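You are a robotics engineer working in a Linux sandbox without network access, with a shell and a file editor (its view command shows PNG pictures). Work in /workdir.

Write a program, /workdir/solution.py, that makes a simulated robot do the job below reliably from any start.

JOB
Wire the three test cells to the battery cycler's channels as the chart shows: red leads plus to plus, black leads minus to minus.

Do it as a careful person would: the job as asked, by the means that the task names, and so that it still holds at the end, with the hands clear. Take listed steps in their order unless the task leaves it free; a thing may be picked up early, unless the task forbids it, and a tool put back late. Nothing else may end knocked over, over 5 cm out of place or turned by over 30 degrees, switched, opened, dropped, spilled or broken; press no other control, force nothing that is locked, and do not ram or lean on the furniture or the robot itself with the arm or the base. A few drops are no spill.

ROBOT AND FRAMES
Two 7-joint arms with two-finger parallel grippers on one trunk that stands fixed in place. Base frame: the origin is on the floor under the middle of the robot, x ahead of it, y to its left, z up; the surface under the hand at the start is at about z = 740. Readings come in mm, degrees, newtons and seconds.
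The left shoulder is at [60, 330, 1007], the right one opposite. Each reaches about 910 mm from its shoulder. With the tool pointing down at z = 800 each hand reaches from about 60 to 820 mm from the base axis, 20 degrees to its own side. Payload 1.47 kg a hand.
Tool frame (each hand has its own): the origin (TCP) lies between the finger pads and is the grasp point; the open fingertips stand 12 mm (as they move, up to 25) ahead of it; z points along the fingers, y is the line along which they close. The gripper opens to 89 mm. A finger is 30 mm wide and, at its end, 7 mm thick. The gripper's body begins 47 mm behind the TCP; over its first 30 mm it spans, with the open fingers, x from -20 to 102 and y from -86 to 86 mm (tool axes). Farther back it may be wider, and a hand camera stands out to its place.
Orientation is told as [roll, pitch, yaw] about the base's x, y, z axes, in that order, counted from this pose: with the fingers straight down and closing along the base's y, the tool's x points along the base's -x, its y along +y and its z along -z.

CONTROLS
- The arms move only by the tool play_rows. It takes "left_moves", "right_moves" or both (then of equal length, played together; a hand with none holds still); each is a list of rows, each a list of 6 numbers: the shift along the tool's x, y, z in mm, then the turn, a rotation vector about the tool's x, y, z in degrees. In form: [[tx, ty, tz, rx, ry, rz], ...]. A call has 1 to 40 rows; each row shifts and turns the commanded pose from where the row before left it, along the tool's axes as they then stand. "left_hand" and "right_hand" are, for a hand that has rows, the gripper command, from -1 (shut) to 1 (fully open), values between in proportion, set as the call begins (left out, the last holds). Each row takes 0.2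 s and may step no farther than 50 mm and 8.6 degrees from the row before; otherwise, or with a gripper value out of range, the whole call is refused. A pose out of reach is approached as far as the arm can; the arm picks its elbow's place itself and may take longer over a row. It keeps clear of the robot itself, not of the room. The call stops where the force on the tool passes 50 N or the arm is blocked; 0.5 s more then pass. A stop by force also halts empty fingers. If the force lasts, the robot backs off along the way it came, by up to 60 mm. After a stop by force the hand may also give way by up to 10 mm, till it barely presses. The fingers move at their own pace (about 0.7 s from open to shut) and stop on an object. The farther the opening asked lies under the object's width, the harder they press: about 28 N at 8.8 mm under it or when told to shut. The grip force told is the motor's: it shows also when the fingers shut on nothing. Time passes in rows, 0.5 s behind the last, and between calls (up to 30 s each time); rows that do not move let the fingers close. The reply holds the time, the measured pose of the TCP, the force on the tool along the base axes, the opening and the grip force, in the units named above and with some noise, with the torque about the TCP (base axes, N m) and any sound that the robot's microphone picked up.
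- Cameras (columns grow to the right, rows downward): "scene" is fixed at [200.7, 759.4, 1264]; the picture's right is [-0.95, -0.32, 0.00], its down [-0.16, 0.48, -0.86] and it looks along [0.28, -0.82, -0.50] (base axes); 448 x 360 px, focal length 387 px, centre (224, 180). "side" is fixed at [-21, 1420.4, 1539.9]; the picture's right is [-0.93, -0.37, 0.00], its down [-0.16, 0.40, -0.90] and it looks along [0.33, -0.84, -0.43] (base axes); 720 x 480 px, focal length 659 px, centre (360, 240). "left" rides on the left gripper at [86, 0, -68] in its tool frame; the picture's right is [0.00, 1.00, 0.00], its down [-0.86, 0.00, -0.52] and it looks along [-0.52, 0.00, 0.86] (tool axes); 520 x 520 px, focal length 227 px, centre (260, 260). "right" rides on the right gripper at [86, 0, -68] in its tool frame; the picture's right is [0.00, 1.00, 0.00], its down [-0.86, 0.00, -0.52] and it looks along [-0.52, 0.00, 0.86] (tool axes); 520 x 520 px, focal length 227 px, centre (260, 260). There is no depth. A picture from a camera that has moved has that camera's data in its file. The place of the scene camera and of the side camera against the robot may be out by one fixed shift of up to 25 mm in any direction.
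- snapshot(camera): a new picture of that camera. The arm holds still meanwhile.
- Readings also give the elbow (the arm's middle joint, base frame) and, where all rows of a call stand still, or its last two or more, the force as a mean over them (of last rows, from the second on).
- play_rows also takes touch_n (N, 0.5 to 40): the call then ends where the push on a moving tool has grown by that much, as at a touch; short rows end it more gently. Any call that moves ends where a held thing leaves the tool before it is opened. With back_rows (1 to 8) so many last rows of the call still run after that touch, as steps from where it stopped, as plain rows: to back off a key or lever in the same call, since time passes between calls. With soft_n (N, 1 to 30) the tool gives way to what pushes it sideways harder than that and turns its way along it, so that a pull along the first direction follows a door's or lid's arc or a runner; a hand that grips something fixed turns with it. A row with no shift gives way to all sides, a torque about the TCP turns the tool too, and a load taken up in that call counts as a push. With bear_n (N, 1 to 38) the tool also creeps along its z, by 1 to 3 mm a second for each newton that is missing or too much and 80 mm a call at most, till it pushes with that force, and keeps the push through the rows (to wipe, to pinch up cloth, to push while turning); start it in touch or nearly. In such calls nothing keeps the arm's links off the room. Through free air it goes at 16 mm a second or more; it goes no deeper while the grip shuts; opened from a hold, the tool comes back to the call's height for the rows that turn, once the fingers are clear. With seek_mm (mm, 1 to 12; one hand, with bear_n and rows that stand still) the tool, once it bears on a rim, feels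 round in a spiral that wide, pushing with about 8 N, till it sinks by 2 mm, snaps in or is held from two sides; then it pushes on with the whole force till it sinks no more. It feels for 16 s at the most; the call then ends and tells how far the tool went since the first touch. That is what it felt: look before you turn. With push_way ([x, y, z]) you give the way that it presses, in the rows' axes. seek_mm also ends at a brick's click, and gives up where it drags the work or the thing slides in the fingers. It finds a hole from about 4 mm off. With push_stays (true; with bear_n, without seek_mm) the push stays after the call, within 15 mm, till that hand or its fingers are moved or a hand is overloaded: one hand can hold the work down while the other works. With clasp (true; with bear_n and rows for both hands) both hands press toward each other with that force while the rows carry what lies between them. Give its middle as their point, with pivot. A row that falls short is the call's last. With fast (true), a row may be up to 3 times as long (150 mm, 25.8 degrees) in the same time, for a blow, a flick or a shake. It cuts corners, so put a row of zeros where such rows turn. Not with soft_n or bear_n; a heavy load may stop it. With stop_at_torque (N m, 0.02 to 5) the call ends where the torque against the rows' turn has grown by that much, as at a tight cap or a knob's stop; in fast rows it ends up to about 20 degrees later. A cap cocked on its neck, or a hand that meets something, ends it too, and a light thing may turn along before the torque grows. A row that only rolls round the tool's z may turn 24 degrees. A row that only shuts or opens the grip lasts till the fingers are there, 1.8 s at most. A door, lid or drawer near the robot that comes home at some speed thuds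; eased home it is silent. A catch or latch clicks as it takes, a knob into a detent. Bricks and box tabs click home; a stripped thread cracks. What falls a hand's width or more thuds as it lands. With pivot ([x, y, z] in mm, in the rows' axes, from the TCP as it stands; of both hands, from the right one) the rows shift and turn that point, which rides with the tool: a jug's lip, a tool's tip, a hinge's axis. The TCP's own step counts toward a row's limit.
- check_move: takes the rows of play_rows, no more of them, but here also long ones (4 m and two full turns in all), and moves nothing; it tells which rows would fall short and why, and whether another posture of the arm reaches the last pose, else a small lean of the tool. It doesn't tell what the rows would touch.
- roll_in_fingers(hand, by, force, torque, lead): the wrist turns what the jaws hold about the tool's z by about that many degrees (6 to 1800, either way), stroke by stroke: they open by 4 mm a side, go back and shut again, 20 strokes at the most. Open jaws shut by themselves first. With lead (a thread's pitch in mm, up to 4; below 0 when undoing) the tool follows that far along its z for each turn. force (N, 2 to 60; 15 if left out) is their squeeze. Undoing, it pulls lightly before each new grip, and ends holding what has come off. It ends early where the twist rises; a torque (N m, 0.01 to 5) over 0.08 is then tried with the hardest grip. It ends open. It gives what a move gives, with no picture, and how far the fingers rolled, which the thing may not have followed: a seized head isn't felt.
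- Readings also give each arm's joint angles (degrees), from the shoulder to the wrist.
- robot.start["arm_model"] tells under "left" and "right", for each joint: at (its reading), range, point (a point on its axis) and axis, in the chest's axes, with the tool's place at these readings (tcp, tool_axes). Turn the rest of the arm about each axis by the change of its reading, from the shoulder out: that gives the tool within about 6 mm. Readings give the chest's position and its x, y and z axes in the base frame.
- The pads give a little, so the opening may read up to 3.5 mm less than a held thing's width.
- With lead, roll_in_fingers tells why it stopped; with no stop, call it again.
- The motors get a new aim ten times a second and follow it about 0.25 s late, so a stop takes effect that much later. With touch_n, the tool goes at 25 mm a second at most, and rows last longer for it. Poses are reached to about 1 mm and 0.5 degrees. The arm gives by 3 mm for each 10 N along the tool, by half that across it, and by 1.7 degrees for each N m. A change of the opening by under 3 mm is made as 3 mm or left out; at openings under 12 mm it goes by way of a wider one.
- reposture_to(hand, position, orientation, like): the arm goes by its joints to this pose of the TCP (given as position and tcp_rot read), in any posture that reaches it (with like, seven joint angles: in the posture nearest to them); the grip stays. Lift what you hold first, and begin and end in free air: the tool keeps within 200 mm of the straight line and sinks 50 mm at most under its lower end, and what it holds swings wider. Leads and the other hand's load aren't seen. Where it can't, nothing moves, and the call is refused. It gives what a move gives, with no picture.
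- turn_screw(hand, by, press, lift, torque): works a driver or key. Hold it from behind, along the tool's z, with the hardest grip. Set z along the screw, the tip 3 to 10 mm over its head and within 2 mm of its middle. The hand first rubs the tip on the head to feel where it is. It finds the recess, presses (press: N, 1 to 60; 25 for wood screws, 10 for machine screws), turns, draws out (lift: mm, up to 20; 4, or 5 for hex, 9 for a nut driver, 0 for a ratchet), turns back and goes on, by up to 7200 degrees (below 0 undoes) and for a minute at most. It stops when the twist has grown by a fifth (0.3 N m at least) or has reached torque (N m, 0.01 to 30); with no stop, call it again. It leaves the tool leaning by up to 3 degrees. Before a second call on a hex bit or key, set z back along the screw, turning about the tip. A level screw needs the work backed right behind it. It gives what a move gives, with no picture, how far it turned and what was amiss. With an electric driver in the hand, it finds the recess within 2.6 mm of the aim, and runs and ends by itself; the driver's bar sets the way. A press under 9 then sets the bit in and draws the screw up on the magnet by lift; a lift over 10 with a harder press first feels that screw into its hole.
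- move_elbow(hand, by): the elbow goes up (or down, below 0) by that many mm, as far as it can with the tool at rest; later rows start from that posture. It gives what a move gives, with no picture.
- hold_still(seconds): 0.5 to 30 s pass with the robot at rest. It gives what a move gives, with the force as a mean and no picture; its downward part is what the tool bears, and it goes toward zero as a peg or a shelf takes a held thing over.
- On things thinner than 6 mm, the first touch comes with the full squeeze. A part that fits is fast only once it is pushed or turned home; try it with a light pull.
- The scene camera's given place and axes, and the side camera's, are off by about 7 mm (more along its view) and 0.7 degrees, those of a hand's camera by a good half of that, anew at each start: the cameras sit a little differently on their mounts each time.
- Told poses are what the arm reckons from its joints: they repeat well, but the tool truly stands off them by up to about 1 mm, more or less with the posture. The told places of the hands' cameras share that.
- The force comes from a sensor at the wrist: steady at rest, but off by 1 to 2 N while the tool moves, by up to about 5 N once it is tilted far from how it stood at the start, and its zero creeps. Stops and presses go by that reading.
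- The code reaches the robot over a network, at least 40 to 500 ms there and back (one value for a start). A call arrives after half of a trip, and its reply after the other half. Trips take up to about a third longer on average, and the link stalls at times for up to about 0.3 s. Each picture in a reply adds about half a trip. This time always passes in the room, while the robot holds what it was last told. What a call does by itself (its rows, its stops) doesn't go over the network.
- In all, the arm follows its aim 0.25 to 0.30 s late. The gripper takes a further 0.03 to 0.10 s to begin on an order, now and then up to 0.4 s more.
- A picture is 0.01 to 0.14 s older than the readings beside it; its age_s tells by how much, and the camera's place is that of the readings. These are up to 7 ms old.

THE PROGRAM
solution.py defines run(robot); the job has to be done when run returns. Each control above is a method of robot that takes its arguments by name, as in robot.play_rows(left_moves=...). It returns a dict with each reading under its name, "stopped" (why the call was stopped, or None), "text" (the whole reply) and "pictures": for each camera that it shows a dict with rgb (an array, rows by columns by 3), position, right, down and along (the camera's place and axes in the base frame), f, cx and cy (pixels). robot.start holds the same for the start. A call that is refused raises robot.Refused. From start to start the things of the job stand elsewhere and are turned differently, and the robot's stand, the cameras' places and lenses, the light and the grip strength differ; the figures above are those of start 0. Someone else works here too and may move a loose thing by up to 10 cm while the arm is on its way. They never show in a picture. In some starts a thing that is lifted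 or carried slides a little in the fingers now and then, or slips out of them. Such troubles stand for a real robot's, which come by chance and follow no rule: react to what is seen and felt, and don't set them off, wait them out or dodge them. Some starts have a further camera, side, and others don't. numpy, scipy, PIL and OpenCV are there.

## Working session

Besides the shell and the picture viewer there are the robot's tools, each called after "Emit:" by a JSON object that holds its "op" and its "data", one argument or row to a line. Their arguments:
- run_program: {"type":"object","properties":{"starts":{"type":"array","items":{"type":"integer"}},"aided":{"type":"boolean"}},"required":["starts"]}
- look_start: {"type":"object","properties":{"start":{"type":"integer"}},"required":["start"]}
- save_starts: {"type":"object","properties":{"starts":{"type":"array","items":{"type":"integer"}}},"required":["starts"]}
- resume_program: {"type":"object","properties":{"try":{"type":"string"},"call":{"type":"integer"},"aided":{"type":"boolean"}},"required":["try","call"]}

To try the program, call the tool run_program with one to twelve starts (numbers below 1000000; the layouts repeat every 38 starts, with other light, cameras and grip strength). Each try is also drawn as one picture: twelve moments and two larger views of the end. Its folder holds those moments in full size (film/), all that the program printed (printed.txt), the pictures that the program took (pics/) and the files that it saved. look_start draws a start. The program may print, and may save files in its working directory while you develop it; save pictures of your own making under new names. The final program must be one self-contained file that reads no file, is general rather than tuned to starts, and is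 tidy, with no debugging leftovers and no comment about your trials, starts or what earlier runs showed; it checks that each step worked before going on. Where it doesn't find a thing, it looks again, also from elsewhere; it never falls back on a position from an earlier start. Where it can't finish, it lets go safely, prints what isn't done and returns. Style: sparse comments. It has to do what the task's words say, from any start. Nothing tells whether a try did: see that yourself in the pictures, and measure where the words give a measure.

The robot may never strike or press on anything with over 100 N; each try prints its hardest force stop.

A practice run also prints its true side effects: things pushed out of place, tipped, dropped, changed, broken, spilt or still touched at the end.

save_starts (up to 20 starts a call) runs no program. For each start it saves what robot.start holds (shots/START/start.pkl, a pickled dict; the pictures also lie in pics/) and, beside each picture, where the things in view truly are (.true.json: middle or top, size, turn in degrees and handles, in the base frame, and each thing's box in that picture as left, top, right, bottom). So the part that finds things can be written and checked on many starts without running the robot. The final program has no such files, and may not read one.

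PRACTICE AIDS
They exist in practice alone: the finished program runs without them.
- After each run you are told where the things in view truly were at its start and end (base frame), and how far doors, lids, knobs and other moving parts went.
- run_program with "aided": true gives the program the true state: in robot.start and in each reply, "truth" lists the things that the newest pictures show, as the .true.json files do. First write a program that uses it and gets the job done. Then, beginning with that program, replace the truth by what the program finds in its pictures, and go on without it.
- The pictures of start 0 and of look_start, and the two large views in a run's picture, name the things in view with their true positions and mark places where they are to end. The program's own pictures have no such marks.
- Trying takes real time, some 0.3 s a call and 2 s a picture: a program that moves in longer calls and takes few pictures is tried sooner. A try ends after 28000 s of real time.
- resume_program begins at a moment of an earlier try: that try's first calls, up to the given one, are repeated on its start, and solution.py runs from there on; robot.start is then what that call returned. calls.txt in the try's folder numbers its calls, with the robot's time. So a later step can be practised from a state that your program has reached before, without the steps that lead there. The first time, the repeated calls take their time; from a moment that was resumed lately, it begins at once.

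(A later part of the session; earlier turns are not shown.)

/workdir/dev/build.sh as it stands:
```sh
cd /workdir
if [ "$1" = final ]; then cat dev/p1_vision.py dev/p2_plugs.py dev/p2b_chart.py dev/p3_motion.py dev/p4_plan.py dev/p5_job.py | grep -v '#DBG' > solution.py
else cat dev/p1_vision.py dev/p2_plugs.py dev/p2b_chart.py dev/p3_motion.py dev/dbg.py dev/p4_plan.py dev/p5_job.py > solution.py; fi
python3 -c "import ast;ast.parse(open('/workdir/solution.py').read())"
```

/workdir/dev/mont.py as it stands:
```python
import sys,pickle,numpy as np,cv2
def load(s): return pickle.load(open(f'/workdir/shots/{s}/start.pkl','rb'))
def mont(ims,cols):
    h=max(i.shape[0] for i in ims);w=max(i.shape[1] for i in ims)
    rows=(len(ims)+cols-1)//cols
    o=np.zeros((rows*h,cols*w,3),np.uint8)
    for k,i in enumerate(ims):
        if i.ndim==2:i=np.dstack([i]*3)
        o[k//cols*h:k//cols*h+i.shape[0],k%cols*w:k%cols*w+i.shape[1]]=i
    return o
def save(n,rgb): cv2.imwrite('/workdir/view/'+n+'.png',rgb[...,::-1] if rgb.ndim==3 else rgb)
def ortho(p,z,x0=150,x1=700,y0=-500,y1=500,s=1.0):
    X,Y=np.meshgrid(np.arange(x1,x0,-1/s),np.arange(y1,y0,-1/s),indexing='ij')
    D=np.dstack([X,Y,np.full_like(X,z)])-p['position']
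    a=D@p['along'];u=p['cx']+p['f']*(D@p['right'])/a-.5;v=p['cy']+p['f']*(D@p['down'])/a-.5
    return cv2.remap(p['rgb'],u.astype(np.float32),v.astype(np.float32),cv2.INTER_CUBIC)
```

Emit:
{"op": "run_program", "data": {
  "starts": [20,21,22,23,24,25,26,27,28,29]
}}

```text
start 20: the program ran to its end; ended at 725 s after 399 calls; force stops 0; side effects: none; picture: runs/023_start20/film.png
truly, at the start (base frame, mm): red test lead middle [503.0, 297.0, 743.0]; red banana plug middle [649.0, 326.0, 746.0], turned -89.0 degrees; red banana plug middle [650.0, 274.0, 746.0], turned -89.0 degrees; black test lead middle [499.0, 171.0, 743.0]; black banana plug middle [642.0, 210.0, 746.0], turned -84.0 degrees; black banana plug middle [647.0, 159.0, 746.0], turned -84.0 degrees; red test lead middle [478.0, -25.0, 743.0]; red banana plug middle [605.0, 51.0, 746.0], turned -69.0 degrees; red banana plug middle [624.0, 2.0, 746.0], turned -69.0 degrees; black test lead middle [505.0, -153.0, 744.0]; black banana plug middle [637.0, -91.0, 746.0], turned -75.0 degrees; black banana plug middle [655.0, -140.0, 746.0], turned -78.0 degrees; red test lead middle [472.0, -200.0, 743.0]; red banana plug middle [620.0, -215.0, 746.0], turned -105.0 degrees; red banana plug middle [606.0, -265.0, 746.0], turned -105.0 degrees; black test lead middle [424.0, -294.0, 743.0]
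truly, at the end (base frame, mm): red test lead middle [580.0, 160.0, 765.0]; red banana plug middle [712.0, 226.0, 790.0], turned -83.0 degrees; red banana plug middle [704.0, 103.0, 790.0], turned -92.0 degrees; black test lead middle [570.0, 119.0, 762.0]; black banana plug middle [716.0, 188.0, 790.0], turned -83.0 degrees; black banana plug middle [704.0, 65.0, 790.0], turned -91.0 degrees; red test lead middle [617.0, 123.0, 778.0]; red banana plug middle [701.0, -49.0, 790.0], turned -91.0 degrees; red banana plug middle [702.0, 301.0, 790.0], turned -83.0 degrees; black test lead middle [607.0, 85.0, 776.0]; black banana plug middle [701.0, -87.0, 790.0], turned -91.0 degrees; black banana plug middle [707.0, 263.0, 790.0], turned -83.0 degrees; red test lead middle [584.0, -246.0, 764.0]; red banana plug middle [700.0, -125.0, 790.0], turned -91.0 degrees; red banana plug middle [731.0, -348.0, 790.0], turned -84.0 degrees; black test lead middle [585.0, -289.0, 765.0]
All three cells are wired.

start 21: the program ran to its end; ended at 631 s after 370 calls; force stops 0; side effects: none; picture: runs/023_start21/film.png
truly, at the start (base frame, mm): red test lead middle [503.0, 386.0, 743.0]; red banana plug middle [650.0, 366.0, 746.0], turned -108.0 degrees; red banana plug middle [634.0, 316.0, 746.0], turned -108.0 degrees; black test lead middle [429.0, 193.0, 743.0]; black banana plug middle [570.0, 242.0, 746.0], turned -80.0 degrees; black banana plug middle [578.0, 191.0, 746.0], turned -80.0 degrees; red test lead middle [449.0, 85.0, 743.0]; red banana plug middle [589.0, 132.0, 746.0], turned -81.0 degrees; red banana plug middle [597.0, 81.0, 746.0], turned -81.0 degrees; black test lead middle [440.0, -81.0, 743.0]; black banana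 plug middle [552.0, 25.0, 746.0], turned -55.0 degrees; black banana plug middle [571.0, -23.0, 746.0], turned -59.0 degrees; red test lead middle [372.0, -150.0, 743.0]; red banana plug middle [524.0, -135.0, 746.0], turned -88.0 degrees; red banana plug middle [512.0, -166.0, 746.0], turned -84.0 degrees; black test lead middle [438.0, -235.0, 743.0]
truly, at the end (base frame, mm): red test lead middle [554.0, 278.0, 763.0]; red banana plug middle [667.0, 200.0, 790.0], turned -92.0 degrees; red banana plug middle [700.0, 329.0, 790.0], turned -84.0 degrees; black test lead middle [546.0, 242.0, 762.0]; black banana plug middle [704.0, 292.0, 790.0], turned -84.0 degrees; black banana plug middle [666.0, 162.0, 790.0], turned -92.0 degrees; red test lead middle [570.0, 230.0, 772.0]; red banana plug middle [692.0, 405.0, 790.0], turned -84.0 degrees; red banana plug middle [662.0, 48.0, 790.0], turned -92.0 degrees; black test lead middle [581.0, 191.0, 774.0]; black banana plug middle [661.0, 10.0, 790.0], turned -92.0 degrees; black banana plug middle [696.0, 367.0, 790.0], turned -84.0 degrees; red test lead middle [522.0, -133.0, 763.0]; red banana plug middle [660.0, -28.0, 790.0], turned -92.0 degrees; red banana plug middle [650.0, -249.0, 790.0], turned -90.0 degrees; black test lead middle [538.0, -174.0, 769.0]
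All three cells are wired.

start 22: the program ran to its end; ended at 655 s after 383 calls; force stops 0; side effects: none; picture: runs/023_start22/film.png
truly, at the start (base frame, mm): red test lead middle [342.0, 296.0, 743.0]; red banana plug middle [483.0, 251.0, 746.0], turned -117.0 degrees; red banana plug middle [460.0, 205.0, 746.0], turned -117.0 degrees; black test lead middle [338.0, 165.0, 743.0]; black banana plug middle [487.0, 155.0, 746.0], turned -104.0 degrees; black banana plug middle [474.0, 104.0, 746.0], turned -104.0 degrees; red test lead middle [299.0, -88.0, 743.0]; red banana plug middle [439.0, -34.0, 746.0], turned -76.0 degrees; red banana plug middle [441.0, -63.0, 746.0], turned -71.0 degrees; black test lead middle [333.0, -139.0, 743.0]; black banana plug middle [480.0, -135.0, 746.0], turned -95.0 degrees; black banana plug middle [476.0, -185.0, 746.0], turned -101.0 degrees; red test lead middle [329.0, -304.0, 744.0]; red banana plug middle [469.0, -257.0, 746.0], turned -82.0 degrees; red banana plug middle [478.0, -307.0, 746.0], turned -88.0 degrees; black test lead middle [337.0, -379.0, 743.0]
truly, at the end (base frame, mm): red test lead middle [417.0, 114.0, 763.0]; red banana plug middle [550.0, 43.0, 790.0], turned -90.0 degrees; red banana plug middle [543.0, 182.0, 790.0], turned -86.0 degrees; black test lead middle [408.0, 67.0, 760.0]; black banana plug middle [546.0, 144.0, 790.0], turned -86.0 degrees; black banana plug middle [550.0, 5.0, 790.0], turned -90.0 degrees; red test lead middle [440.0, 69.0, 772.0]; red banana plug middle [538.0, 257.0, 790.0], turned -86.0 degrees; red banana plug middle [550.0, -109.0, 790.0], turned -90.0 degrees; black test lead middle [455.0, 33.0, 780.0]; black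 banana plug middle [550.0, -147.0, 790.0], turned -90.0 degrees; black banana plug middle [540.0, 219.0, 790.0], turned -86.0 degrees; red test lead middle [451.0, -307.0, 764.0]; red banana plug middle [550.0, -185.0, 790.0], turned -90.0 degrees; red banana plug middle [615.0, -396.0, 790.0], turned -91.0 degrees; black test lead middle [471.0, -346.0, 766.0]
All three cells are wired.

start 23: the program ran to its end; ended at 758 s after 372 calls; force stops 0; side effects: none; picture: runs/023_start23/film.png
truly, at the start (base frame, mm): red test lead middle [401.0, 252.0, 743.0]; red banana plug middle [541.0, 302.0, 746.0], turned -81.0 degrees; red banana plug middle [550.0, 250.0, 746.0], turned -81.0 degrees; black test lead middle [335.0, 113.0, 743.0]; black banana plug middle [481.0, 140.0, 746.0], turned -90.0 degrees; black banana plug middle [482.0, 87.0, 746.0], turned -90.0 degrees; red test lead middle [424.0, 70.0, 744.0]; red banana plug middle [560.0, 140.0, 746.0], turned -90.0 degrees; red banana plug middle [560.0, 88.0, 746.0], turned -90.0 degrees; black test lead middle [409.0, 12.0, 743.0]; black banana plug middle [555.0, -15.0, 746.0], turned -111.0 degrees; black banana plug middle [536.0, -64.0, 746.0], turned -111.0 degrees; red test lead middle [367.0, -209.0, 743.0]; red banana plug middle [515.0, -220.0, 746.0], turned -104.0 degrees; red banana plug middle [503.0, -271.0, 746.0], turned -104.0 degrees; black test lead middle [418.0, -307.0, 743.0]
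truly, at the end (base frame, mm): red test lead middle [503.0, 165.0, 765.0]; red banana plug middle [636.0, 91.0, 790.0], turned -93.0 degrees; red banana plug middle [627.0, 233.0, 790.0], turned -97.0 degrees; black test lead middle [490.0, 131.0, 759.0]; black banana plug middle [622.0, 196.0, 790.0], turned -97.0 degrees; black banana plug middle [634.0, 53.0, 790.0], turned -93.0 degrees; red test lead middle [533.0, 124.0, 775.0]; red banana plug middle [637.0, 309.0, 790.0], turned -97.0 degrees; red banana plug middle [628.0, -61.0, 790.0], turned -93.0 degrees; black test lead middle [527.0, 90.0, 773.0]; black banana plug middle [632.0, 271.0, 790.0], turned -97.0 degrees; black banana plug middle [626.0, -99.0, 790.0], turned -93.0 degrees; red test lead middle [484.0, -242.0, 764.0]; red banana plug middle [624.0, -137.0, 790.0], turned -93.0 degrees; red banana plug middle [609.0, -361.0, 790.0], turned -87.0 degrees; black test lead middle [483.0, -286.0, 765.0]
All three cells are wired.

start 24: the program ran to its end; ended at 686 s after 354 calls; force stops 0; side effects: none; picture: runs/023_start24/film.png
truly, at the start (base frame, mm): red test lead middle [412.0, 182.0, 743.0]; red banana plug middle [534.0, 273.0, 746.0], turned -57.0 degrees; red banana plug middle [546.0, 230.0, 746.0], turned -56.0 degrees; black test lead middle [394.0, 143.0, 743.0]; black banana plug middle [538.0, 163.0, 747.0], turned -91.0 degrees; black banana plug middle [542.0, 124.0, 746.0], turned -94.0 degrees; red test lead middle [409.0, 49.0, 743.0]; red banana plug middle [555.0, 25.0, 746.0], turned -107.0 degrees; red banana plug middle [539.0, -23.0, 746.0], turned -111.0 degrees; black test lead middle [414.0, -61.0, 743.0]; black banana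 plug middle [563.0, -69.0, 746.0], turned -103.0 degrees; black banana plug middle [551.0, -120.0, 746.0], turned -103.0 degrees; red test lead middle [363.0, -228.0, 743.0]; red banana plug middle [506.0, -200.0, 746.0], turned -89.0 degrees; red banana plug middle [512.0, -250.0, 746.0], turned -96.0 degrees; black test lead middle [376.0, -263.0, 745.0]
truly, at the end (base frame, mm): red test lead middle [479.0, 165.0, 763.0]; red banana plug middle [608.0, 97.0, 790.0], turned -88.0 degrees; red banana plug middle [611.0, 233.0, 790.0], turned -86.0 degrees; black test lead middle [472.0, 129.0, 761.0]; black banana plug middle [614.0, 195.0, 790.0], turned -86.0 degrees; black banana plug middle [610.0, 59.0, 790.0], turned -88.0 degrees; red test lead middle [506.0, 123.0, 772.0]; red banana plug middle [606.0, 309.0, 790.0], turned -86.0 degrees; red banana plug middle [615.0, -55.0, 790.0], turned -88.0 degrees; black test lead middle [517.0, 85.0, 774.0]; black banana plug middle [616.0, -93.0, 790.0], turned -88.0 degrees; black banana plug middle [608.0, 271.0, 790.0], turned -86.0 degrees; red test lead middle [484.0, -223.0, 764.0]; red banana plug middle [618.0, -131.0, 790.0], turned -88.0 degrees; red banana plug middle [623.0, -327.0, 790.0], turned -103.0 degrees; black test lead middle [494.0, -261.0, 766.0]
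All three cells are wired.

start 25: the program ran to its end; ended at 933 s after 686 calls; force stops 0; side effects: none; picture: runs/023_start25/film.png
truly, at the start (base frame, mm): red test lead middle [384.0, 316.0, 743.0]; red banana plug middle [520.0, 257.0, 746.0], turned -124.0 degrees; red banana plug middle [491.0, 214.0, 746.0], turned -124.0 degrees; black test lead middle [314.0, 170.0, 743.0]; black banana plug middle [454.0, 119.0, 746.0], turned -120.0 degrees; black banana plug middle [428.0, 74.0, 746.0], turned -120.0 degrees; red test lead middle [297.0, -45.0, 743.0]; red banana plug middle [444.0, -24.0, 746.0], turned -92.0 degrees; red banana plug middle [443.0, -76.0, 746.0], turned -92.0 degrees; black test lead middle [345.0, -174.0, 743.0]; black banana plug middle [483.0, -120.0, 746.0], turned -79.0 degrees; black banana plug middle [493.0, -171.0, 746.0], turned -79.0 degrees; red test lead middle [334.0, -306.0, 744.0]; red banana plug middle [471.0, -251.0, 746.0], turned -82.0 degrees; red banana plug middle [484.0, -302.0, 746.0], turned -79.0 degrees; black test lead middle [314.0, -335.0, 743.0]
truly, at the end (base frame, mm): red test lead middle [456.0, 128.0, 764.0]; red banana plug middle [554.0, 44.0, 790.0], turned -92.0 degrees; red banana plug middle [606.0, 164.0, 790.0], turned -73.0 degrees; black test lead middle [451.0, 85.0, 762.0]; black banana plug middle [617.0, 128.0, 790.0], turned -73.0 degrees; black banana plug middle [553.0, 6.0, 790.0], turned -92.0 degrees; red test lead middle [456.0, 65.0, 770.0]; red banana plug middle [583.0, 236.0, 790.0], turned -72.0 degrees; red banana plug middle [550.0, -108.0, 790.0], turned -92.0 degrees; black test lead middle [473.0, 25.0, 774.0]; black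 banana plug middle [549.0, -146.0, 790.0], turned -92.0 degrees; black banana plug middle [595.0, 200.0, 790.0], turned -72.0 degrees; red test lead middle [416.0, -225.0, 760.0]; red banana plug middle [547.0, -184.0, 790.0], turned -92.0 degrees; red banana plug middle [560.0, -262.0, 748.0], turned -120.0 degrees; black test lead middle [420.0, -328.0, 763.0]
Trouble with cell D +: a red plug wasn't found.
Trouble with cell D +: a red plug wasn't found.
Trouble with cell D +: a red plug wasn't found.
Not done: no plug in cell D +.

start 26: the program ran to its end; ended at 777 s after 512 calls; force stops 0; side effects: none; picture: runs/023_start26/film.png
truly, at the start (base frame, mm): red test lead middle [352.0, 164.0, 743.0]; red banana plug middle [463.0, 263.0, 746.0], turned -58.0 degrees; red banana plug middle [490.0, 219.0, 746.0], turned -58.0 degrees; black test lead middle [315.0, 68.0, 743.0]; black banana plug middle [436.0, 154.0, 746.0], turned -65.0 degrees; black banana plug middle [459.0, 107.0, 746.0], turned -65.0 degrees; red test lead middle [363.0, -14.0, 743.0]; red banana plug middle [506.0, 25.0, 746.0], turned -85.0 degrees; red banana plug middle [511.0, -27.0, 746.0], turned -85.0 degrees; black test lead middle [313.0, -146.0, 743.0]; black banana plug middle [446.0, -80.0, 746.0], turned -73.0 degrees; black banana plug middle [461.0, -130.0, 746.0], turned -73.0 degrees; red test lead middle [359.0, -258.0, 743.0]; red banana plug middle [502.0, -219.0, 746.0], turned -85.0 degrees; red banana plug middle [507.0, -271.0, 746.0], turned -85.0 degrees; black test lead middle [302.0, -409.0, 743.0]
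truly, at the end (base frame, mm): red test lead middle [429.0, 174.0, 762.0]; red banana plug middle [549.0, 96.0, 790.0], turned -88.0 degrees; red banana plug middle [567.0, 231.0, 790.0], turned -87.0 degrees; black test lead middle [420.0, 129.0, 760.0]; black banana plug middle [569.0, 193.0, 790.0], turned -87.0 degrees; black banana plug middle [550.0, 58.0, 790.0], turned -87.0 degrees; red test lead middle [455.0, 123.0, 772.0]; red banana plug middle [563.0, 307.0, 790.0], turned -87.0 degrees; red banana plug middle [556.0, -56.0, 790.0], turned -88.0 degrees; black test lead middle [465.0, 85.0, 774.0]; black banana plug middle [558.0, -94.0, 790.0], turned -88.0 degrees; black banana plug middle [565.0, 269.0, 790.0], turned -87.0 degrees; red test lead middle [429.0, -235.0, 760.0]; red banana plug middle [559.0, -132.0, 790.0], turned -87.0 degrees; red banana plug middle [563.0, -344.0, 790.0], turned -104.0 degrees; black test lead middle [458.0, -246.0, 777.0]
All three cells are wired.

start 27: the program ran to its end; ended at 992 s after 580 calls; force stops 0; side effects: none; picture: runs/023_start27/film.png
truly, at the start (base frame, mm): red test lead middle [462.0, 252.0, 743.0]; red banana plug middle [602.0, 302.0, 746.0], turned -80.0 degrees; red banana plug middle [611.0, 250.0, 746.0], turned -80.0 degrees; black test lead middle [412.0, 185.0, 744.0]; black banana plug middle [557.0, 211.0, 746.0], turned -86.0 degrees; black banana plug middle [559.0, 175.0, 747.0], turned -92.0 degrees; red test lead middle [473.0, 132.0, 743.0]; red banana plug middle [614.0, 84.0, 746.0], turned -116.0 degrees; red banana plug middle [588.0, 39.0, 746.0], turned -115.0 degrees; black test lead middle [474.0, -37.0, 743.0]; black banana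 plug middle [622.0, -21.0, 746.0], turned -93.0 degrees; black banana plug middle [618.0, -73.0, 746.0], turned -93.0 degrees; red test lead middle [418.0, -150.0, 743.0]; red banana plug middle [567.0, -143.0, 746.0], turned -97.0 degrees; red banana plug middle [560.0, -194.0, 746.0], turned -97.0 degrees; black test lead middle [403.0, -262.0, 743.0]
truly, at the end (base frame, mm): red test lead middle [563.0, 195.0, 767.0]; red banana plug middle [686.0, 139.0, 790.0], turned -89.0 degrees; red banana plug middle [704.0, 258.0, 790.0], turned 114.0 degrees; black test lead middle [564.0, 162.0, 762.0]; black banana plug middle [719.0, 223.0, 790.0], turned -66.0 degrees; black banana plug middle [686.0, 101.0, 790.0], turned -89.0 degrees; red test lead middle [591.0, 145.0, 776.0]; red banana plug middle [688.0, -13.0, 790.0], turned -90.0 degrees; red banana plug middle [674.0, 327.0, 790.0], turned -66.0 degrees; black test lead middle [593.0, 109.0, 775.0]; black banana plug middle [688.0, -51.0, 790.0], turned -90.0 degrees; black banana plug middle [689.0, 292.0, 790.0], turned -66.0 degrees; red test lead middle [541.0, -174.0, 763.0]; red banana plug middle [689.0, -89.0, 790.0], turned -89.0 degrees; red banana plug middle [662.0, -290.0, 790.0], turned -99.0 degrees; black test lead middle [552.0, -214.0, 768.0]
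Trouble with cell B -: a black plug couldn't be got clear of the cords.
All three cells are wired.

start 28: the program ran to its end; ended at 758 s after 431 calls; force stops 0; side effects: none; picture: runs/023_start28/film.png
truly, at the start (base frame, mm): red test lead middle [419.0, 237.0, 743.0]; red banana plug middle [554.0, 298.0, 746.0], turned -75.0 degrees; red banana plug middle [567.0, 248.0, 746.0], turned -80.0 degrees; black test lead middle [399.0, 175.0, 744.0]; black banana plug middle [540.0, 191.0, 746.0], turned -90.0 degrees; black banana plug middle [551.0, 144.0, 746.0], turned -95.0 degrees; red test lead middle [369.0, -8.0, 743.0]; red banana plug middle [512.0, 31.0, 746.0], turned -84.0 degrees; red banana plug middle [517.0, -21.0, 746.0], turned -84.0 degrees; black test lead middle [426.0, -79.0, 743.0]; black banana plug middle [574.0, -59.0, 746.0], turned -92.0 degrees; black banana plug middle [571.0, -111.0, 746.0], turned -92.0 degrees; red test lead middle [323.0, -155.0, 743.0]; red banana plug middle [472.0, -146.0, 746.0], turned -96.0 degrees; red banana plug middle [466.0, -197.0, 746.0], turned -96.0 degrees; black test lead middle [409.0, -300.0, 743.0]
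truly, at the end (base frame, mm): red test lead middle [487.0, 162.0, 762.0]; red banana plug middle [612.0, 89.0, 790.0], turned -89.0 degrees; red banana plug middle [620.0, 227.0, 790.0], turned -81.0 degrees; black test lead middle [480.0, 117.0, 761.0]; black banana plug middle [626.0, 190.0, 790.0], turned -81.0 degrees; black banana plug middle [613.0, 51.0, 790.0], turned -89.0 degrees; red test lead middle [533.0, 114.0, 781.0]; red banana plug middle [616.0, -63.0, 790.0], turned -89.0 degrees; red banana plug middle [607.0, 302.0, 790.0], turned -80.0 degrees; black test lead middle [518.0, 77.0, 775.0]; black banana plug middle [617.0, -101.0, 790.0], turned -89.0 degrees; black banana plug middle [614.0, 265.0, 790.0], turned -81.0 degrees; red test lead middle [476.0, -228.0, 764.0]; red banana plug middle [618.0, -139.0, 790.0], turned -89.0 degrees; red banana plug middle [606.0, -337.0, 790.0], turned -95.0 degrees; black test lead middle [474.0, -270.0, 765.0]
All three cells are wired.

start 29: the program ran to its end; ended at 745 s after 466 calls; force stops 0; side effects: none; picture: runs/023_start29/film.png
truly, at the start (base frame, mm): red test lead middle [320.0, 268.0, 743.0]; red banana plug middle [463.0, 310.0, 746.0], turned -84.0 degrees; red banana plug middle [469.0, 259.0, 746.0], turned -84.0 degrees; black test lead middle [326.0, 174.0, 744.0]; black banana plug middle [474.0, 187.0, 746.0], turned -93.0 degrees; black banana plug middle [471.0, 149.0, 747.0], turned -93.0 degrees; red test lead middle [391.0, 112.0, 743.0]; red banana plug middle [535.0, 78.0, 746.0], turned -110.0 degrees; red banana plug middle [515.0, 30.0, 746.0], turned -114.0 degrees; black test lead middle [417.0, -23.0, 743.0]; black banana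 plug middle [564.0, -45.0, 746.0], turned -108.0 degrees; black banana plug middle [547.0, -94.0, 746.0], turned -108.0 degrees; red test lead middle [350.0, -200.0, 743.0]; red banana plug middle [490.0, -153.0, 746.0], turned -81.0 degrees; red banana plug middle [498.0, -204.0, 746.0], turned -81.0 degrees; black test lead middle [356.0, -296.0, 743.0]
truly, at the end (base frame, mm): red test lead middle [474.0, 201.0, 763.0]; red banana plug middle [600.0, 143.0, 790.0], turned -90.0 degrees; red banana plug middle [607.0, 279.0, 790.0], turned -81.0 degrees; black test lead middle [466.0, 172.0, 762.0]; black banana plug middle [613.0, 241.0, 790.0], turned -81.0 degrees; black banana plug middle [600.0, 105.0, 790.0], turned -90.0 degrees; red test lead middle [520.0, 173.0, 780.0]; red banana plug middle [600.0, -9.0, 790.0], turned -90.0 degrees; red banana plug middle [595.0, 354.0, 790.0], turned -81.0 degrees; black test lead middle [505.0, 131.0, 775.0]; black banana plug middle [600.0, -47.0, 790.0], turned -90.0 degrees; black banana plug middle [601.0, 316.0, 790.0], turned -81.0 degrees; red test lead middle [465.0, -183.0, 764.0]; red banana plug middle [600.0, -85.0, 790.0], turned -90.0 degrees; red banana plug middle [600.0, -297.0, 790.0], turned -98.0 degrees; black test lead middle [462.0, -224.0, 765.0]
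All three cells are wired.
```

View /workdir/runs/023_start25/film.png

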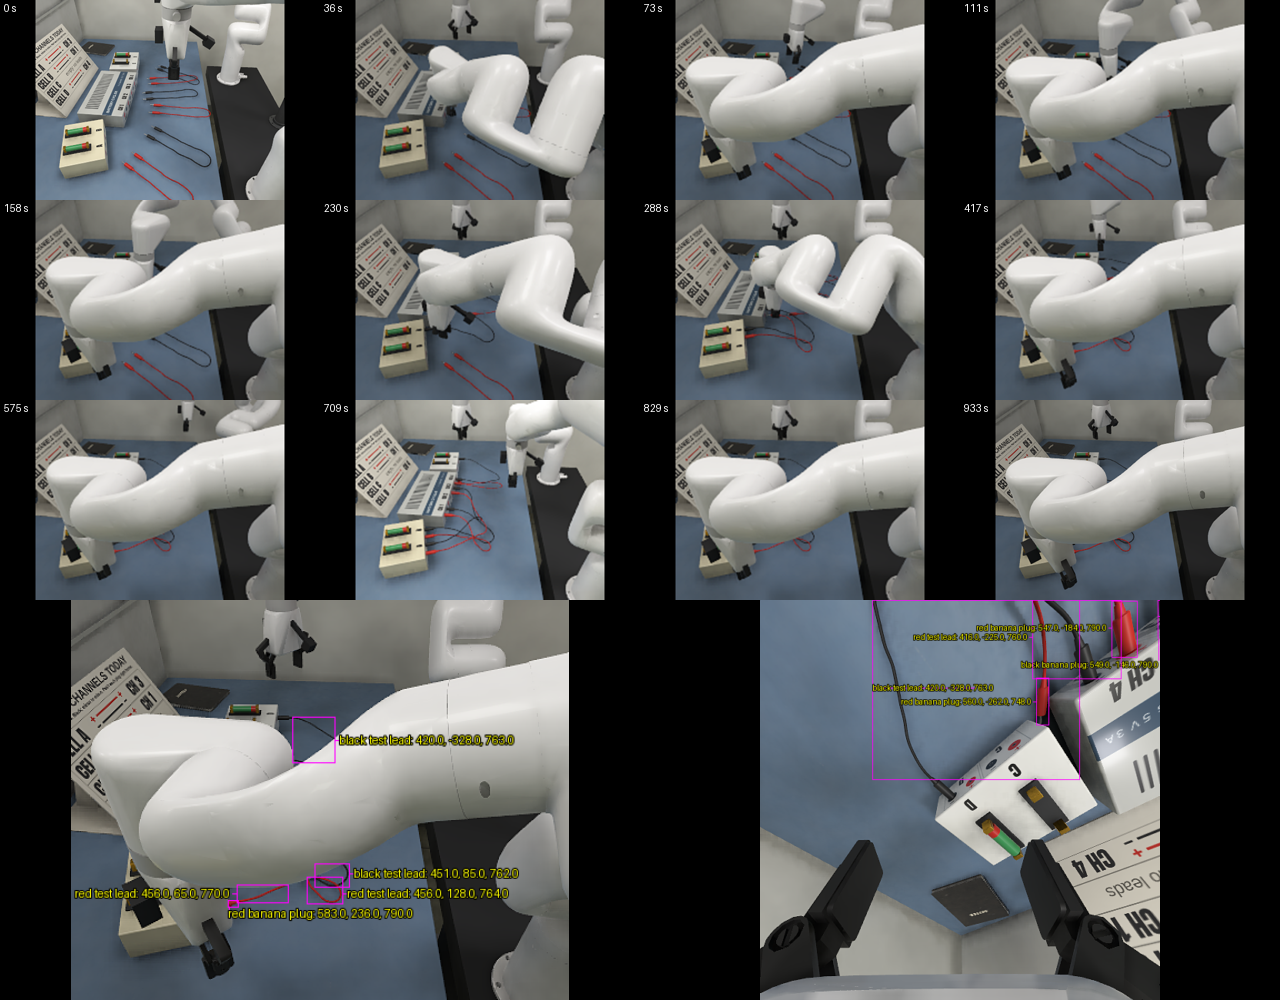

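```bash
cd /workdir; ls runs/023_start25 runs/023_start25/film; ls runs/023_start25/pics | wc -l;  ls runs/023_start25/pics | head -8; sed -n 1,5p runs/023_start25/calls.txt | cut -c1-250; cat dev/ld.py dev/crop.py dev/t34.py
```

```text
runs/023_start25:
calls.txt
film
film.png
pics
printed.txt
solution.py

runs/023_start25/film:
00_0s.png
01_36s.png
02_73s.png
03_111s.png
04_158s.png
05_230s.png
06_288s.png
07_417s.png
08_575s.png
09_709s.png
10_829s.png
11_933s.png
330
000_left.json
000_left.png
000_right.json
000_right.png
000_scene.json
000_scene.png
000_side.json
000_side.png
1 3.6 s reposture_to
2 4.7 s hold_still
3 4.8 s snapshot
4 8.7 s reposture_to
5 9.8 s hold_still
import sys;sys.path.insert(0,'/workdir/dev')
from mont import *
import importlib.util,time
def mod(*parts):
    src=''.join(open('/workdir/dev/'+p+'.py').read() for p in parts)
    g={};exec(compile(src,'sol','exec'),g);return g
np.set_printoptions(precision=2,suppress=True,linewidth=200)
def views(run,g):
    L,ex=pickle.load(open('/workdir/runs/'+run+'/log.pkl','rb'))
    out=[];cams={}
    for l in L:
        if l['side'] not in cams:
            c=g['Camera'].__new__(g['Camera']);c.__dict__.update(l['cam']);cams[l['side']]=c
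        v=g['View'](l['rgb'],cams[l['side']],l['position'],l['axes']);v.l=l;v.width=l['width']
        out.append(v)
    return out,ex
import sys;sys.path.insert(0,'/workdir/dev')
from mont import *
# crop.py run cols scale x0 y0 x1 y1 idx...
L,ex=pickle.load(open('/workdir/runs/'+sys.argv[1]+'/log.pkl','rb'))
cols=int(sys.argv[2]);sc=float(sys.argv[3]);x0,y0,x1,y1=map(int,sys.argv[4:8])
idx=[]
for a in sys.argv[8:]:
    if '-' in a: idx+=range(int(a.split('-')[0]),min(len(L),int(a.split('-')[1])+1))
    else: idx.append(int(a))
ims=[]
for i in idx:
    im=cv2.resize(L[i]['rgb'][y0:y1,x0:x1][::-1,::-1],None,fx=sc,fy=sc,interpolation=cv2.INTER_CUBIC if sc>1 else cv2.INTER_AREA)
    cv2.putText(im,f"{i} {L[i]['side'][0]} {L[i].get('tag','')}",(4,16),0,.55,(255,255,0),2)
    ims.append(im)
save('a',mont(ims,cols))
from ld import *
import re
for run in sys.argv[1:]:
  L,ex=pickle.load(open('/workdir/runs/'+run+'/log.pkl','rb'))
  N=open('/workdir/runs/'+run+'/notes.txt').read().split('\n')
  at={int(l.split()[1]):k for k,l in enumerate(N) if l.startswith('[pic')}
  known=[];print('#####',run);shown=0
  for i,l in enumerate(L):
    T=[x for x in l['truth'] or [] if 'banana' in x['name'] and x['centre'][2]==790 and np.linalg.norm(np.array(x['centre'])-l['position'])>30]
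    moved=[]
    for x in T:
        c=np.array(x['centre'][:2],float); K=[k for k in known if k[0]==x['name']]
        d=[np.linalg.norm(k[1]-c) for k in K]
        if d and min(d)<36:
            k=K[int(np.argmin(d))]
            if min(d)>3: moved.append((k[1].tolist(),c.tolist(),k[2]))
            k[1]=c;k[2]=i
        else: known.append([x['name'],c,i])
    if moved and shown<5:
        shown+=1
        print('pic',i,moved[:2]); j=max(m[2] for m in moved)
        for m in N[at[max(j,i-3)]:at[i]][-9:]: print('     ',re.sub(r' M \[[^]]*\]|stopped in row|the force on the tool changed.*','',m)[:170])
```

```bash
cd /workdir; sh dev/build.sh
```

```text
(no output)
```

Emit:
{"op": "run_program", "data": {
  "starts": [25,26,27],
  "aided": true
}}

```text
start 25: the program ran to its end; ended at 618 s after 437 calls; force stops 0; side effects: none; picture: runs/024_start25/film.png
truly, at the start (base frame, mm): red test lead middle [384.0, 316.0, 743.0]; red banana plug middle [520.0, 257.0, 746.0], turned -124.0 degrees; red banana plug middle [491.0, 214.0, 746.0], turned -124.0 degrees; black test lead middle [314.0, 170.0, 743.0]; black banana plug middle [454.0, 119.0, 746.0], turned -120.0 degrees; black banana plug middle [428.0, 74.0, 746.0], turned -120.0 degrees; red test lead middle [297.0, -45.0, 743.0]; red banana plug middle [444.0, -24.0, 746.0], turned -92.0 degrees; red banana plug middle [443.0, -76.0, 746.0], turned -92.0 degrees; black test lead middle [345.0, -174.0, 743.0]; black banana plug middle [483.0, -120.0, 746.0], turned -79.0 degrees; black banana plug middle [493.0, -171.0, 746.0], turned -79.0 degrees; red test lead middle [334.0, -306.0, 744.0]; red banana plug middle [471.0, -251.0, 746.0], turned -82.0 degrees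; red banana plug middle [484.0, -302.0, 746.0], turned -79.0 degrees; black test lead middle [314.0, -335.0, 743.0]
truly, at the end (base frame, mm): red test lead middle [457.0, 129.0, 764.0]; red banana plug middle [554.0, 44.0, 790.0], turned -92.0 degrees; red banana plug middle [606.0, 164.0, 790.0], turned -73.0 degrees; black test lead middle [451.0, 85.0, 762.0]; black banana plug middle [618.0, 128.0, 790.0], turned -73.0 degrees; black banana plug middle [553.0, 6.0, 790.0], turned -92.0 degrees; red test lead middle [455.0, 64.0, 770.0]; red banana plug middle [583.0, 236.0, 790.0], turned -72.0 degrees; red banana plug middle [550.0, -108.0, 790.0], turned -92.0 degrees; black test lead middle [471.0, 25.0, 774.0]; black banana plug middle [548.0, -146.0, 790.0], turned -92.0 degrees; black banana plug middle [595.0, 200.0, 790.0], turned -72.0 degrees; red test lead middle [413.0, -224.0, 762.0]; red banana plug middle [547.0, -184.0, 790.0], turned -92.0 degrees; red banana plug middle [545.0, -247.0, 749.0], turned -127.0 degrees; black test lead middle [420.0, -328.0, 765.0]
Trouble with cell D +: a red plug wasn't found.
Trouble with cell D +: a red plug wasn't found.
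Trouble with cell D +: a red plug wasn't found.
Not done: no plug in cell D +.
shifts 1 alarms 0 bad 0 pics 86 margin 97

start 26: the program ran to its end; ended at 728 s after 494 calls; force stops 0; side effects: none; picture: runs/024_start26/film.png
truly, at the start (base frame, mm): red test lead middle [352.0, 164.0, 743.0]; red banana plug middle [463.0, 263.0, 746.0], turned -58.0 degrees; red banana plug middle [490.0, 219.0, 746.0], turned -58.0 degrees; black test lead middle [315.0, 68.0, 743.0]; black banana plug middle [436.0, 154.0, 746.0], turned -65.0 degrees; black banana plug middle [459.0, 107.0, 746.0], turned -65.0 degrees; red test lead middle [363.0, -14.0, 743.0]; red banana plug middle [506.0, 25.0, 746.0], turned -85.0 degrees; red banana plug middle [511.0, -27.0, 746.0], turned -85.0 degrees; black test lead middle [313.0, -146.0, 743.0]; black banana plug middle [446.0, -80.0, 746.0], turned -73.0 degrees; black banana plug middle [461.0, -130.0, 746.0], turned -73.0 degrees; red test lead middle [359.0, -258.0, 743.0]; red banana plug middle [502.0, -219.0, 746.0], turned -85.0 degrees; red banana plug middle [507.0, -271.0, 746.0], turned -85.0 degrees; black test lead middle [302.0, -409.0, 743.0]
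truly, at the end (base frame, mm): red test lead middle [430.0, 175.0, 762.0]; red banana plug middle [549.0, 96.0, 790.0], turned -88.0 degrees; red banana plug middle [567.0, 231.0, 790.0], turned -87.0 degrees; black test lead middle [420.0, 129.0, 760.0]; black banana plug middle [569.0, 193.0, 790.0], turned -87.0 degrees; black banana plug middle [550.0, 58.0, 790.0], turned -87.0 degrees; red test lead middle [455.0, 123.0, 772.0]; red banana plug middle [563.0, 307.0, 790.0], turned -87.0 degrees; red banana plug middle [556.0, -56.0, 790.0], turned -88.0 degrees; black test lead middle [466.0, 85.0, 774.0]; black banana plug middle [558.0, -94.0, 790.0], turned -88.0 degrees; black banana plug middle [565.0, 269.0, 790.0], turned -87.0 degrees; red test lead middle [427.0, -238.0, 765.0]; red banana plug middle [559.0, -132.0, 790.0], turned -87.0 degrees; red banana plug middle [563.0, -344.0, 790.0], turned -104.0 degrees; black test lead middle [423.0, -256.0, 765.0]
All three cells are wired.
shifts 7 alarms 0 bad 0 pics 81 margin 92

start 27: the program ran to its end; ended at 757 s after 444 calls; force stops 0; side effects: none; picture: runs/024_start27/film.png
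truly, at the start (base frame, mm): red test lead middle [462.0, 252.0, 743.0]; red banana plug middle [602.0, 302.0, 746.0], turned -80.0 degrees; red banana plug middle [611.0, 250.0, 746.0], turned -80.0 degrees; black test lead middle [412.0, 185.0, 744.0]; black banana plug middle [557.0, 211.0, 746.0], turned -86.0 degrees; black banana plug middle [559.0, 175.0, 747.0], turned -92.0 degrees; red test lead middle [473.0, 132.0, 743.0]; red banana plug middle [614.0, 84.0, 746.0], turned -116.0 degrees; red banana plug middle [588.0, 39.0, 746.0], turned -115.0 degrees; black test lead middle [474.0, -37.0, 743.0]; black banana plug middle [622.0, -21.0, 746.0], turned -93.0 degrees; black banana plug middle [618.0, -73.0, 746.0], turned -93.0 degrees; red test lead middle [418.0, -150.0, 743.0]; red banana plug middle [567.0, -143.0, 746.0], turned -97.0 degrees; red banana plug middle [560.0, -194.0, 746.0], turned -97.0 degrees; black test lead middle [403.0, -262.0, 743.0]
truly, at the end (base frame, mm): red test lead middle [563.0, 194.0, 767.0]; red banana plug middle [686.0, 139.0, 790.0], turned -89.0 degrees; red banana plug middle [704.0, 258.0, 790.0], turned 112.0 degrees; black test lead middle [565.0, 163.0, 762.0]; black banana plug middle [719.0, 223.0, 790.0], turned -66.0 degrees; black banana plug middle [686.0, 101.0, 790.0], turned -89.0 degrees; red test lead middle [591.0, 145.0, 776.0]; red banana plug middle [688.0, -13.0, 790.0], turned -90.0 degrees; red banana plug middle [674.0, 327.0, 790.0], turned -66.0 degrees; black test lead middle [593.0, 109.0, 776.0]; black banana plug middle [688.0, -51.0, 790.0], turned -90.0 degrees; black banana plug middle [689.0, 292.0, 790.0], turned -66.0 degrees; red test lead middle [541.0, -174.0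, 763.0]; red banana plug middle [689.0, -89.0, 790.0], turned -89.0 degrees; red banana plug middle [662.0, -290.0, 790.0], turned -99.0 degrees; black test lead middle [552.0, -214.0, 768.0]
All three cells are wired.
shifts 3 alarms 0 bad 0 pics 76 margin 143
```

```bash
cd /workdir; grep -n "=====\|TROUBLE\|moved\|SHIFT\|\[pic\|^at\|^\[(" runs/024_start25/notes.txt | cut -c1-200 | sed -n 18,130p
```

```text
23:[pic 17 right calibrate_camera t=75]
24:[pic 18 right calibrate_camera t=79]
25:[pic 19 right calibrate_camera t=83]
26:[pic 20 right survey t=86]
27:[pic 21 right survey t=89]
28:[pic 22 right survey t=92]
29:[pic 23 right survey t=95]
30:[('A', '3'), ('B', '1'), ('D', '4')] [613.8 186.2 790.9  17. ] [563.8 -88.5 789.7  -1.6] [ 571.1 -379.5  790.1    3.9] [-0.6 -2.6 -2.4  0.3 -0.2  0.4] [ 5.8 -1.9  6.3 -0.1  0.4 -0. ]
31:===== black [ 477.8 -120.   746.5] -> CH 3 - 95.0
32:[pic 24 right hover t=101]
33:at black [ 480.5 -120.8  746.5] 12.8 blocked 0.0 0.0
36:[pic 25 right line_up t=118]
40:[pic 26 right hover t=128]
41:===== red [439.3 -74.8 746.5] -> CH 3 + 127.9
42:[pic 27 right hover t=131]
43:at red [440.1 -75.3 746.5] -0.6 blocked 0.0 0.0
46:[pic 28 right line_up t=150]
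50:[pic 29 right hover t=160]
51:===== black [423.9  76.7 746.5] -> CH 1 - 160.5
52:[pic 30 right hover t=164]
53:at black [425.2  76.3 746.5] -29.9 blocked 0.0 0.0
56:[pic 31 right line_up t=184]
60:[pic 32 right hover t=195]
61:moved black [451.6 121.  746.5] [475.5 129.3 746.5] 11.8 99.5
62:===== black [475.5 129.3 746.5] -> cell B - 194.9
64:[pic 33 left hover t=202]
65:at black [474.  129.5 746.5] 11.8 blocked 0.0 0.0
68:[pic 34 left line_up t=221]
72:===== red [487.8 217.1 746.5] -> cell B + 229.5
73:[pic 35 left hover t=233]
74:at red [487.6 217.1 746.5] -33.9 blocked 0.0 0.0
77:[pic 36 left line_up t=253]
82:[pic 37 left hover t=265]
83:===== red [534.8 265.9 746.5] -> CH 1 + 264.8
84:[pic 38 left hover t=268]
85:at red [534.2 264.9 746.5] 19.1 blocked 0.0 0.0
88:[pic 39 left line_up t=291]
92:===== red [454.6 -13.5 746.5] -> cell A + 299.3
93:[pic 40 left hover t=301]
94:at red [453.1 -13.  746.5] 9.0 blocked 0.0 0.0
97:[pic 41 left line_up t=326]
102:===== black [ 498.6 -174.3  746.5] -> cell A - 335.5
103:[pic 42 left hover t=340]
104:at black [ 504.1 -176.6  746.5] 17.1 blocked 0.0 159.0
105:[pic 43 left hover t=344]
106:SHIFT black [ 504.1 -176.6  746.5] 17.1 hold [ 500.2 -177.8  746.5] 17.1 20.0 0.0 0.0 goal [ 465.6 -197.8  746.5] -5.1 16.0 after [ 469.5 -196.9  746.5]
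110:[pic 44 left line_up t=377]
115:===== black [ 429.5 -425.1  746.5] -> cell D - 386.7
117:[pic 45 right hover t=392]
118:at black [ 429.1 -425.7  746.5] -26.2 blocked 0.0 0.0
121:[pic 46 right line_up t=410]
125:[pic 47 right hover t=423]
126:moved black [ 445.8 -394.5  746.5] [ 483.4 -402.2  746.5] -36.3 99.2
127:[pic 48 right hover t=425]
128:===== red [ 461.6 -252.1  746.5] -> CH 4 + 424.9
129:[pic 49 right hover t=428]
130:at red [ 460.6 -252.1  746.5] 30.8 blocked 0.0 0.0
133:[pic 50 right line_up t=446]
137:[pic 51 right hover t=457]
138:moved red [ 494.6 -294.8  746.5] [ 515.5 -293.6  746.5] 41.9 99.0
139:moved black [ 484.2 -401.8  746.5] [ 511.  -393.3  746.5] -28.0 99.8
140:===== black [ 511.  -393.3  746.5] -> CH 4 - 457.4
141:[pic 52 right hover t=461]
142:at black [ 510.6 -393.4  746.5] -27.6 blocked 0.0 4.8
145:[pic 53 right line_up t=482]
149:===== red [ 516.2 -293.1  746.5] -> cell D + 490.5
150:[pic 54 right hover t=493]
151:[pic 55 right hover t=495]
152:moved red [ 516.2 -293.1  746.5] [ 543.8 -244.2  746.5] -42.0 66.2
153:[pic 56 right hover t=499]
154:[pic 57 right hover t=501]
155:[pic 58 right hover t=503]
156:TROUBLE a red plug wasn't found
157:[pic 59 right find_boxes t=509]
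162:[pic 60 left face_view t=514]
164:[pic 61 left face_view t=518]
167:[pic 62 right face_view t=524]
169:===== red [ 543.8 -244.2  746.5] -> cell D + 524.2
170:[pic 63 right hover t=527]
171:[pic 64 right hover t=529]
172:[pic 65 right hover t=532]
173:[pic 66 right hover t=534]
174:TROUBLE a red plug wasn't found
175:[pic 67 right find_boxes t=540]
180:[pic 68 left face_view t=545]
182:[pic 69 left face_view t=548]
185:[pic 70 right face_view t=555]
187:===== red [ 543.8 -244.2  746.5] -> cell D + 554.6
188:[pic 71 right hover t=558]
189:[pic 72 right hover t=560]
190:[pic 73 right hover t=562]
191:[pic 74 right hover t=564]
192:TROUBLE a red plug wasn't found
193:[pic 75 right find_boxes t=570]
198:[pic 76 left face_view t=577]
200:[pic 77 left face_view t=580]
203:[pic 78 right face_view t=587]
205:[pic 79 right face_view t=589]
206:[pic 80 right face_view t=593]
208:[pic 81 left face_view t=599]
209:[pic 82 left find_boxes t=602]
213:[pic 83 left face_view t=606]
215:[pic 84 left face_view t=610]
218:[pic 85 right face_view t=616]
```

```bash
cd /workdir; python3 dev/crop.py 024_start25 3 0.85 0 0 520 520 51-59
```

```text
(no output)
```

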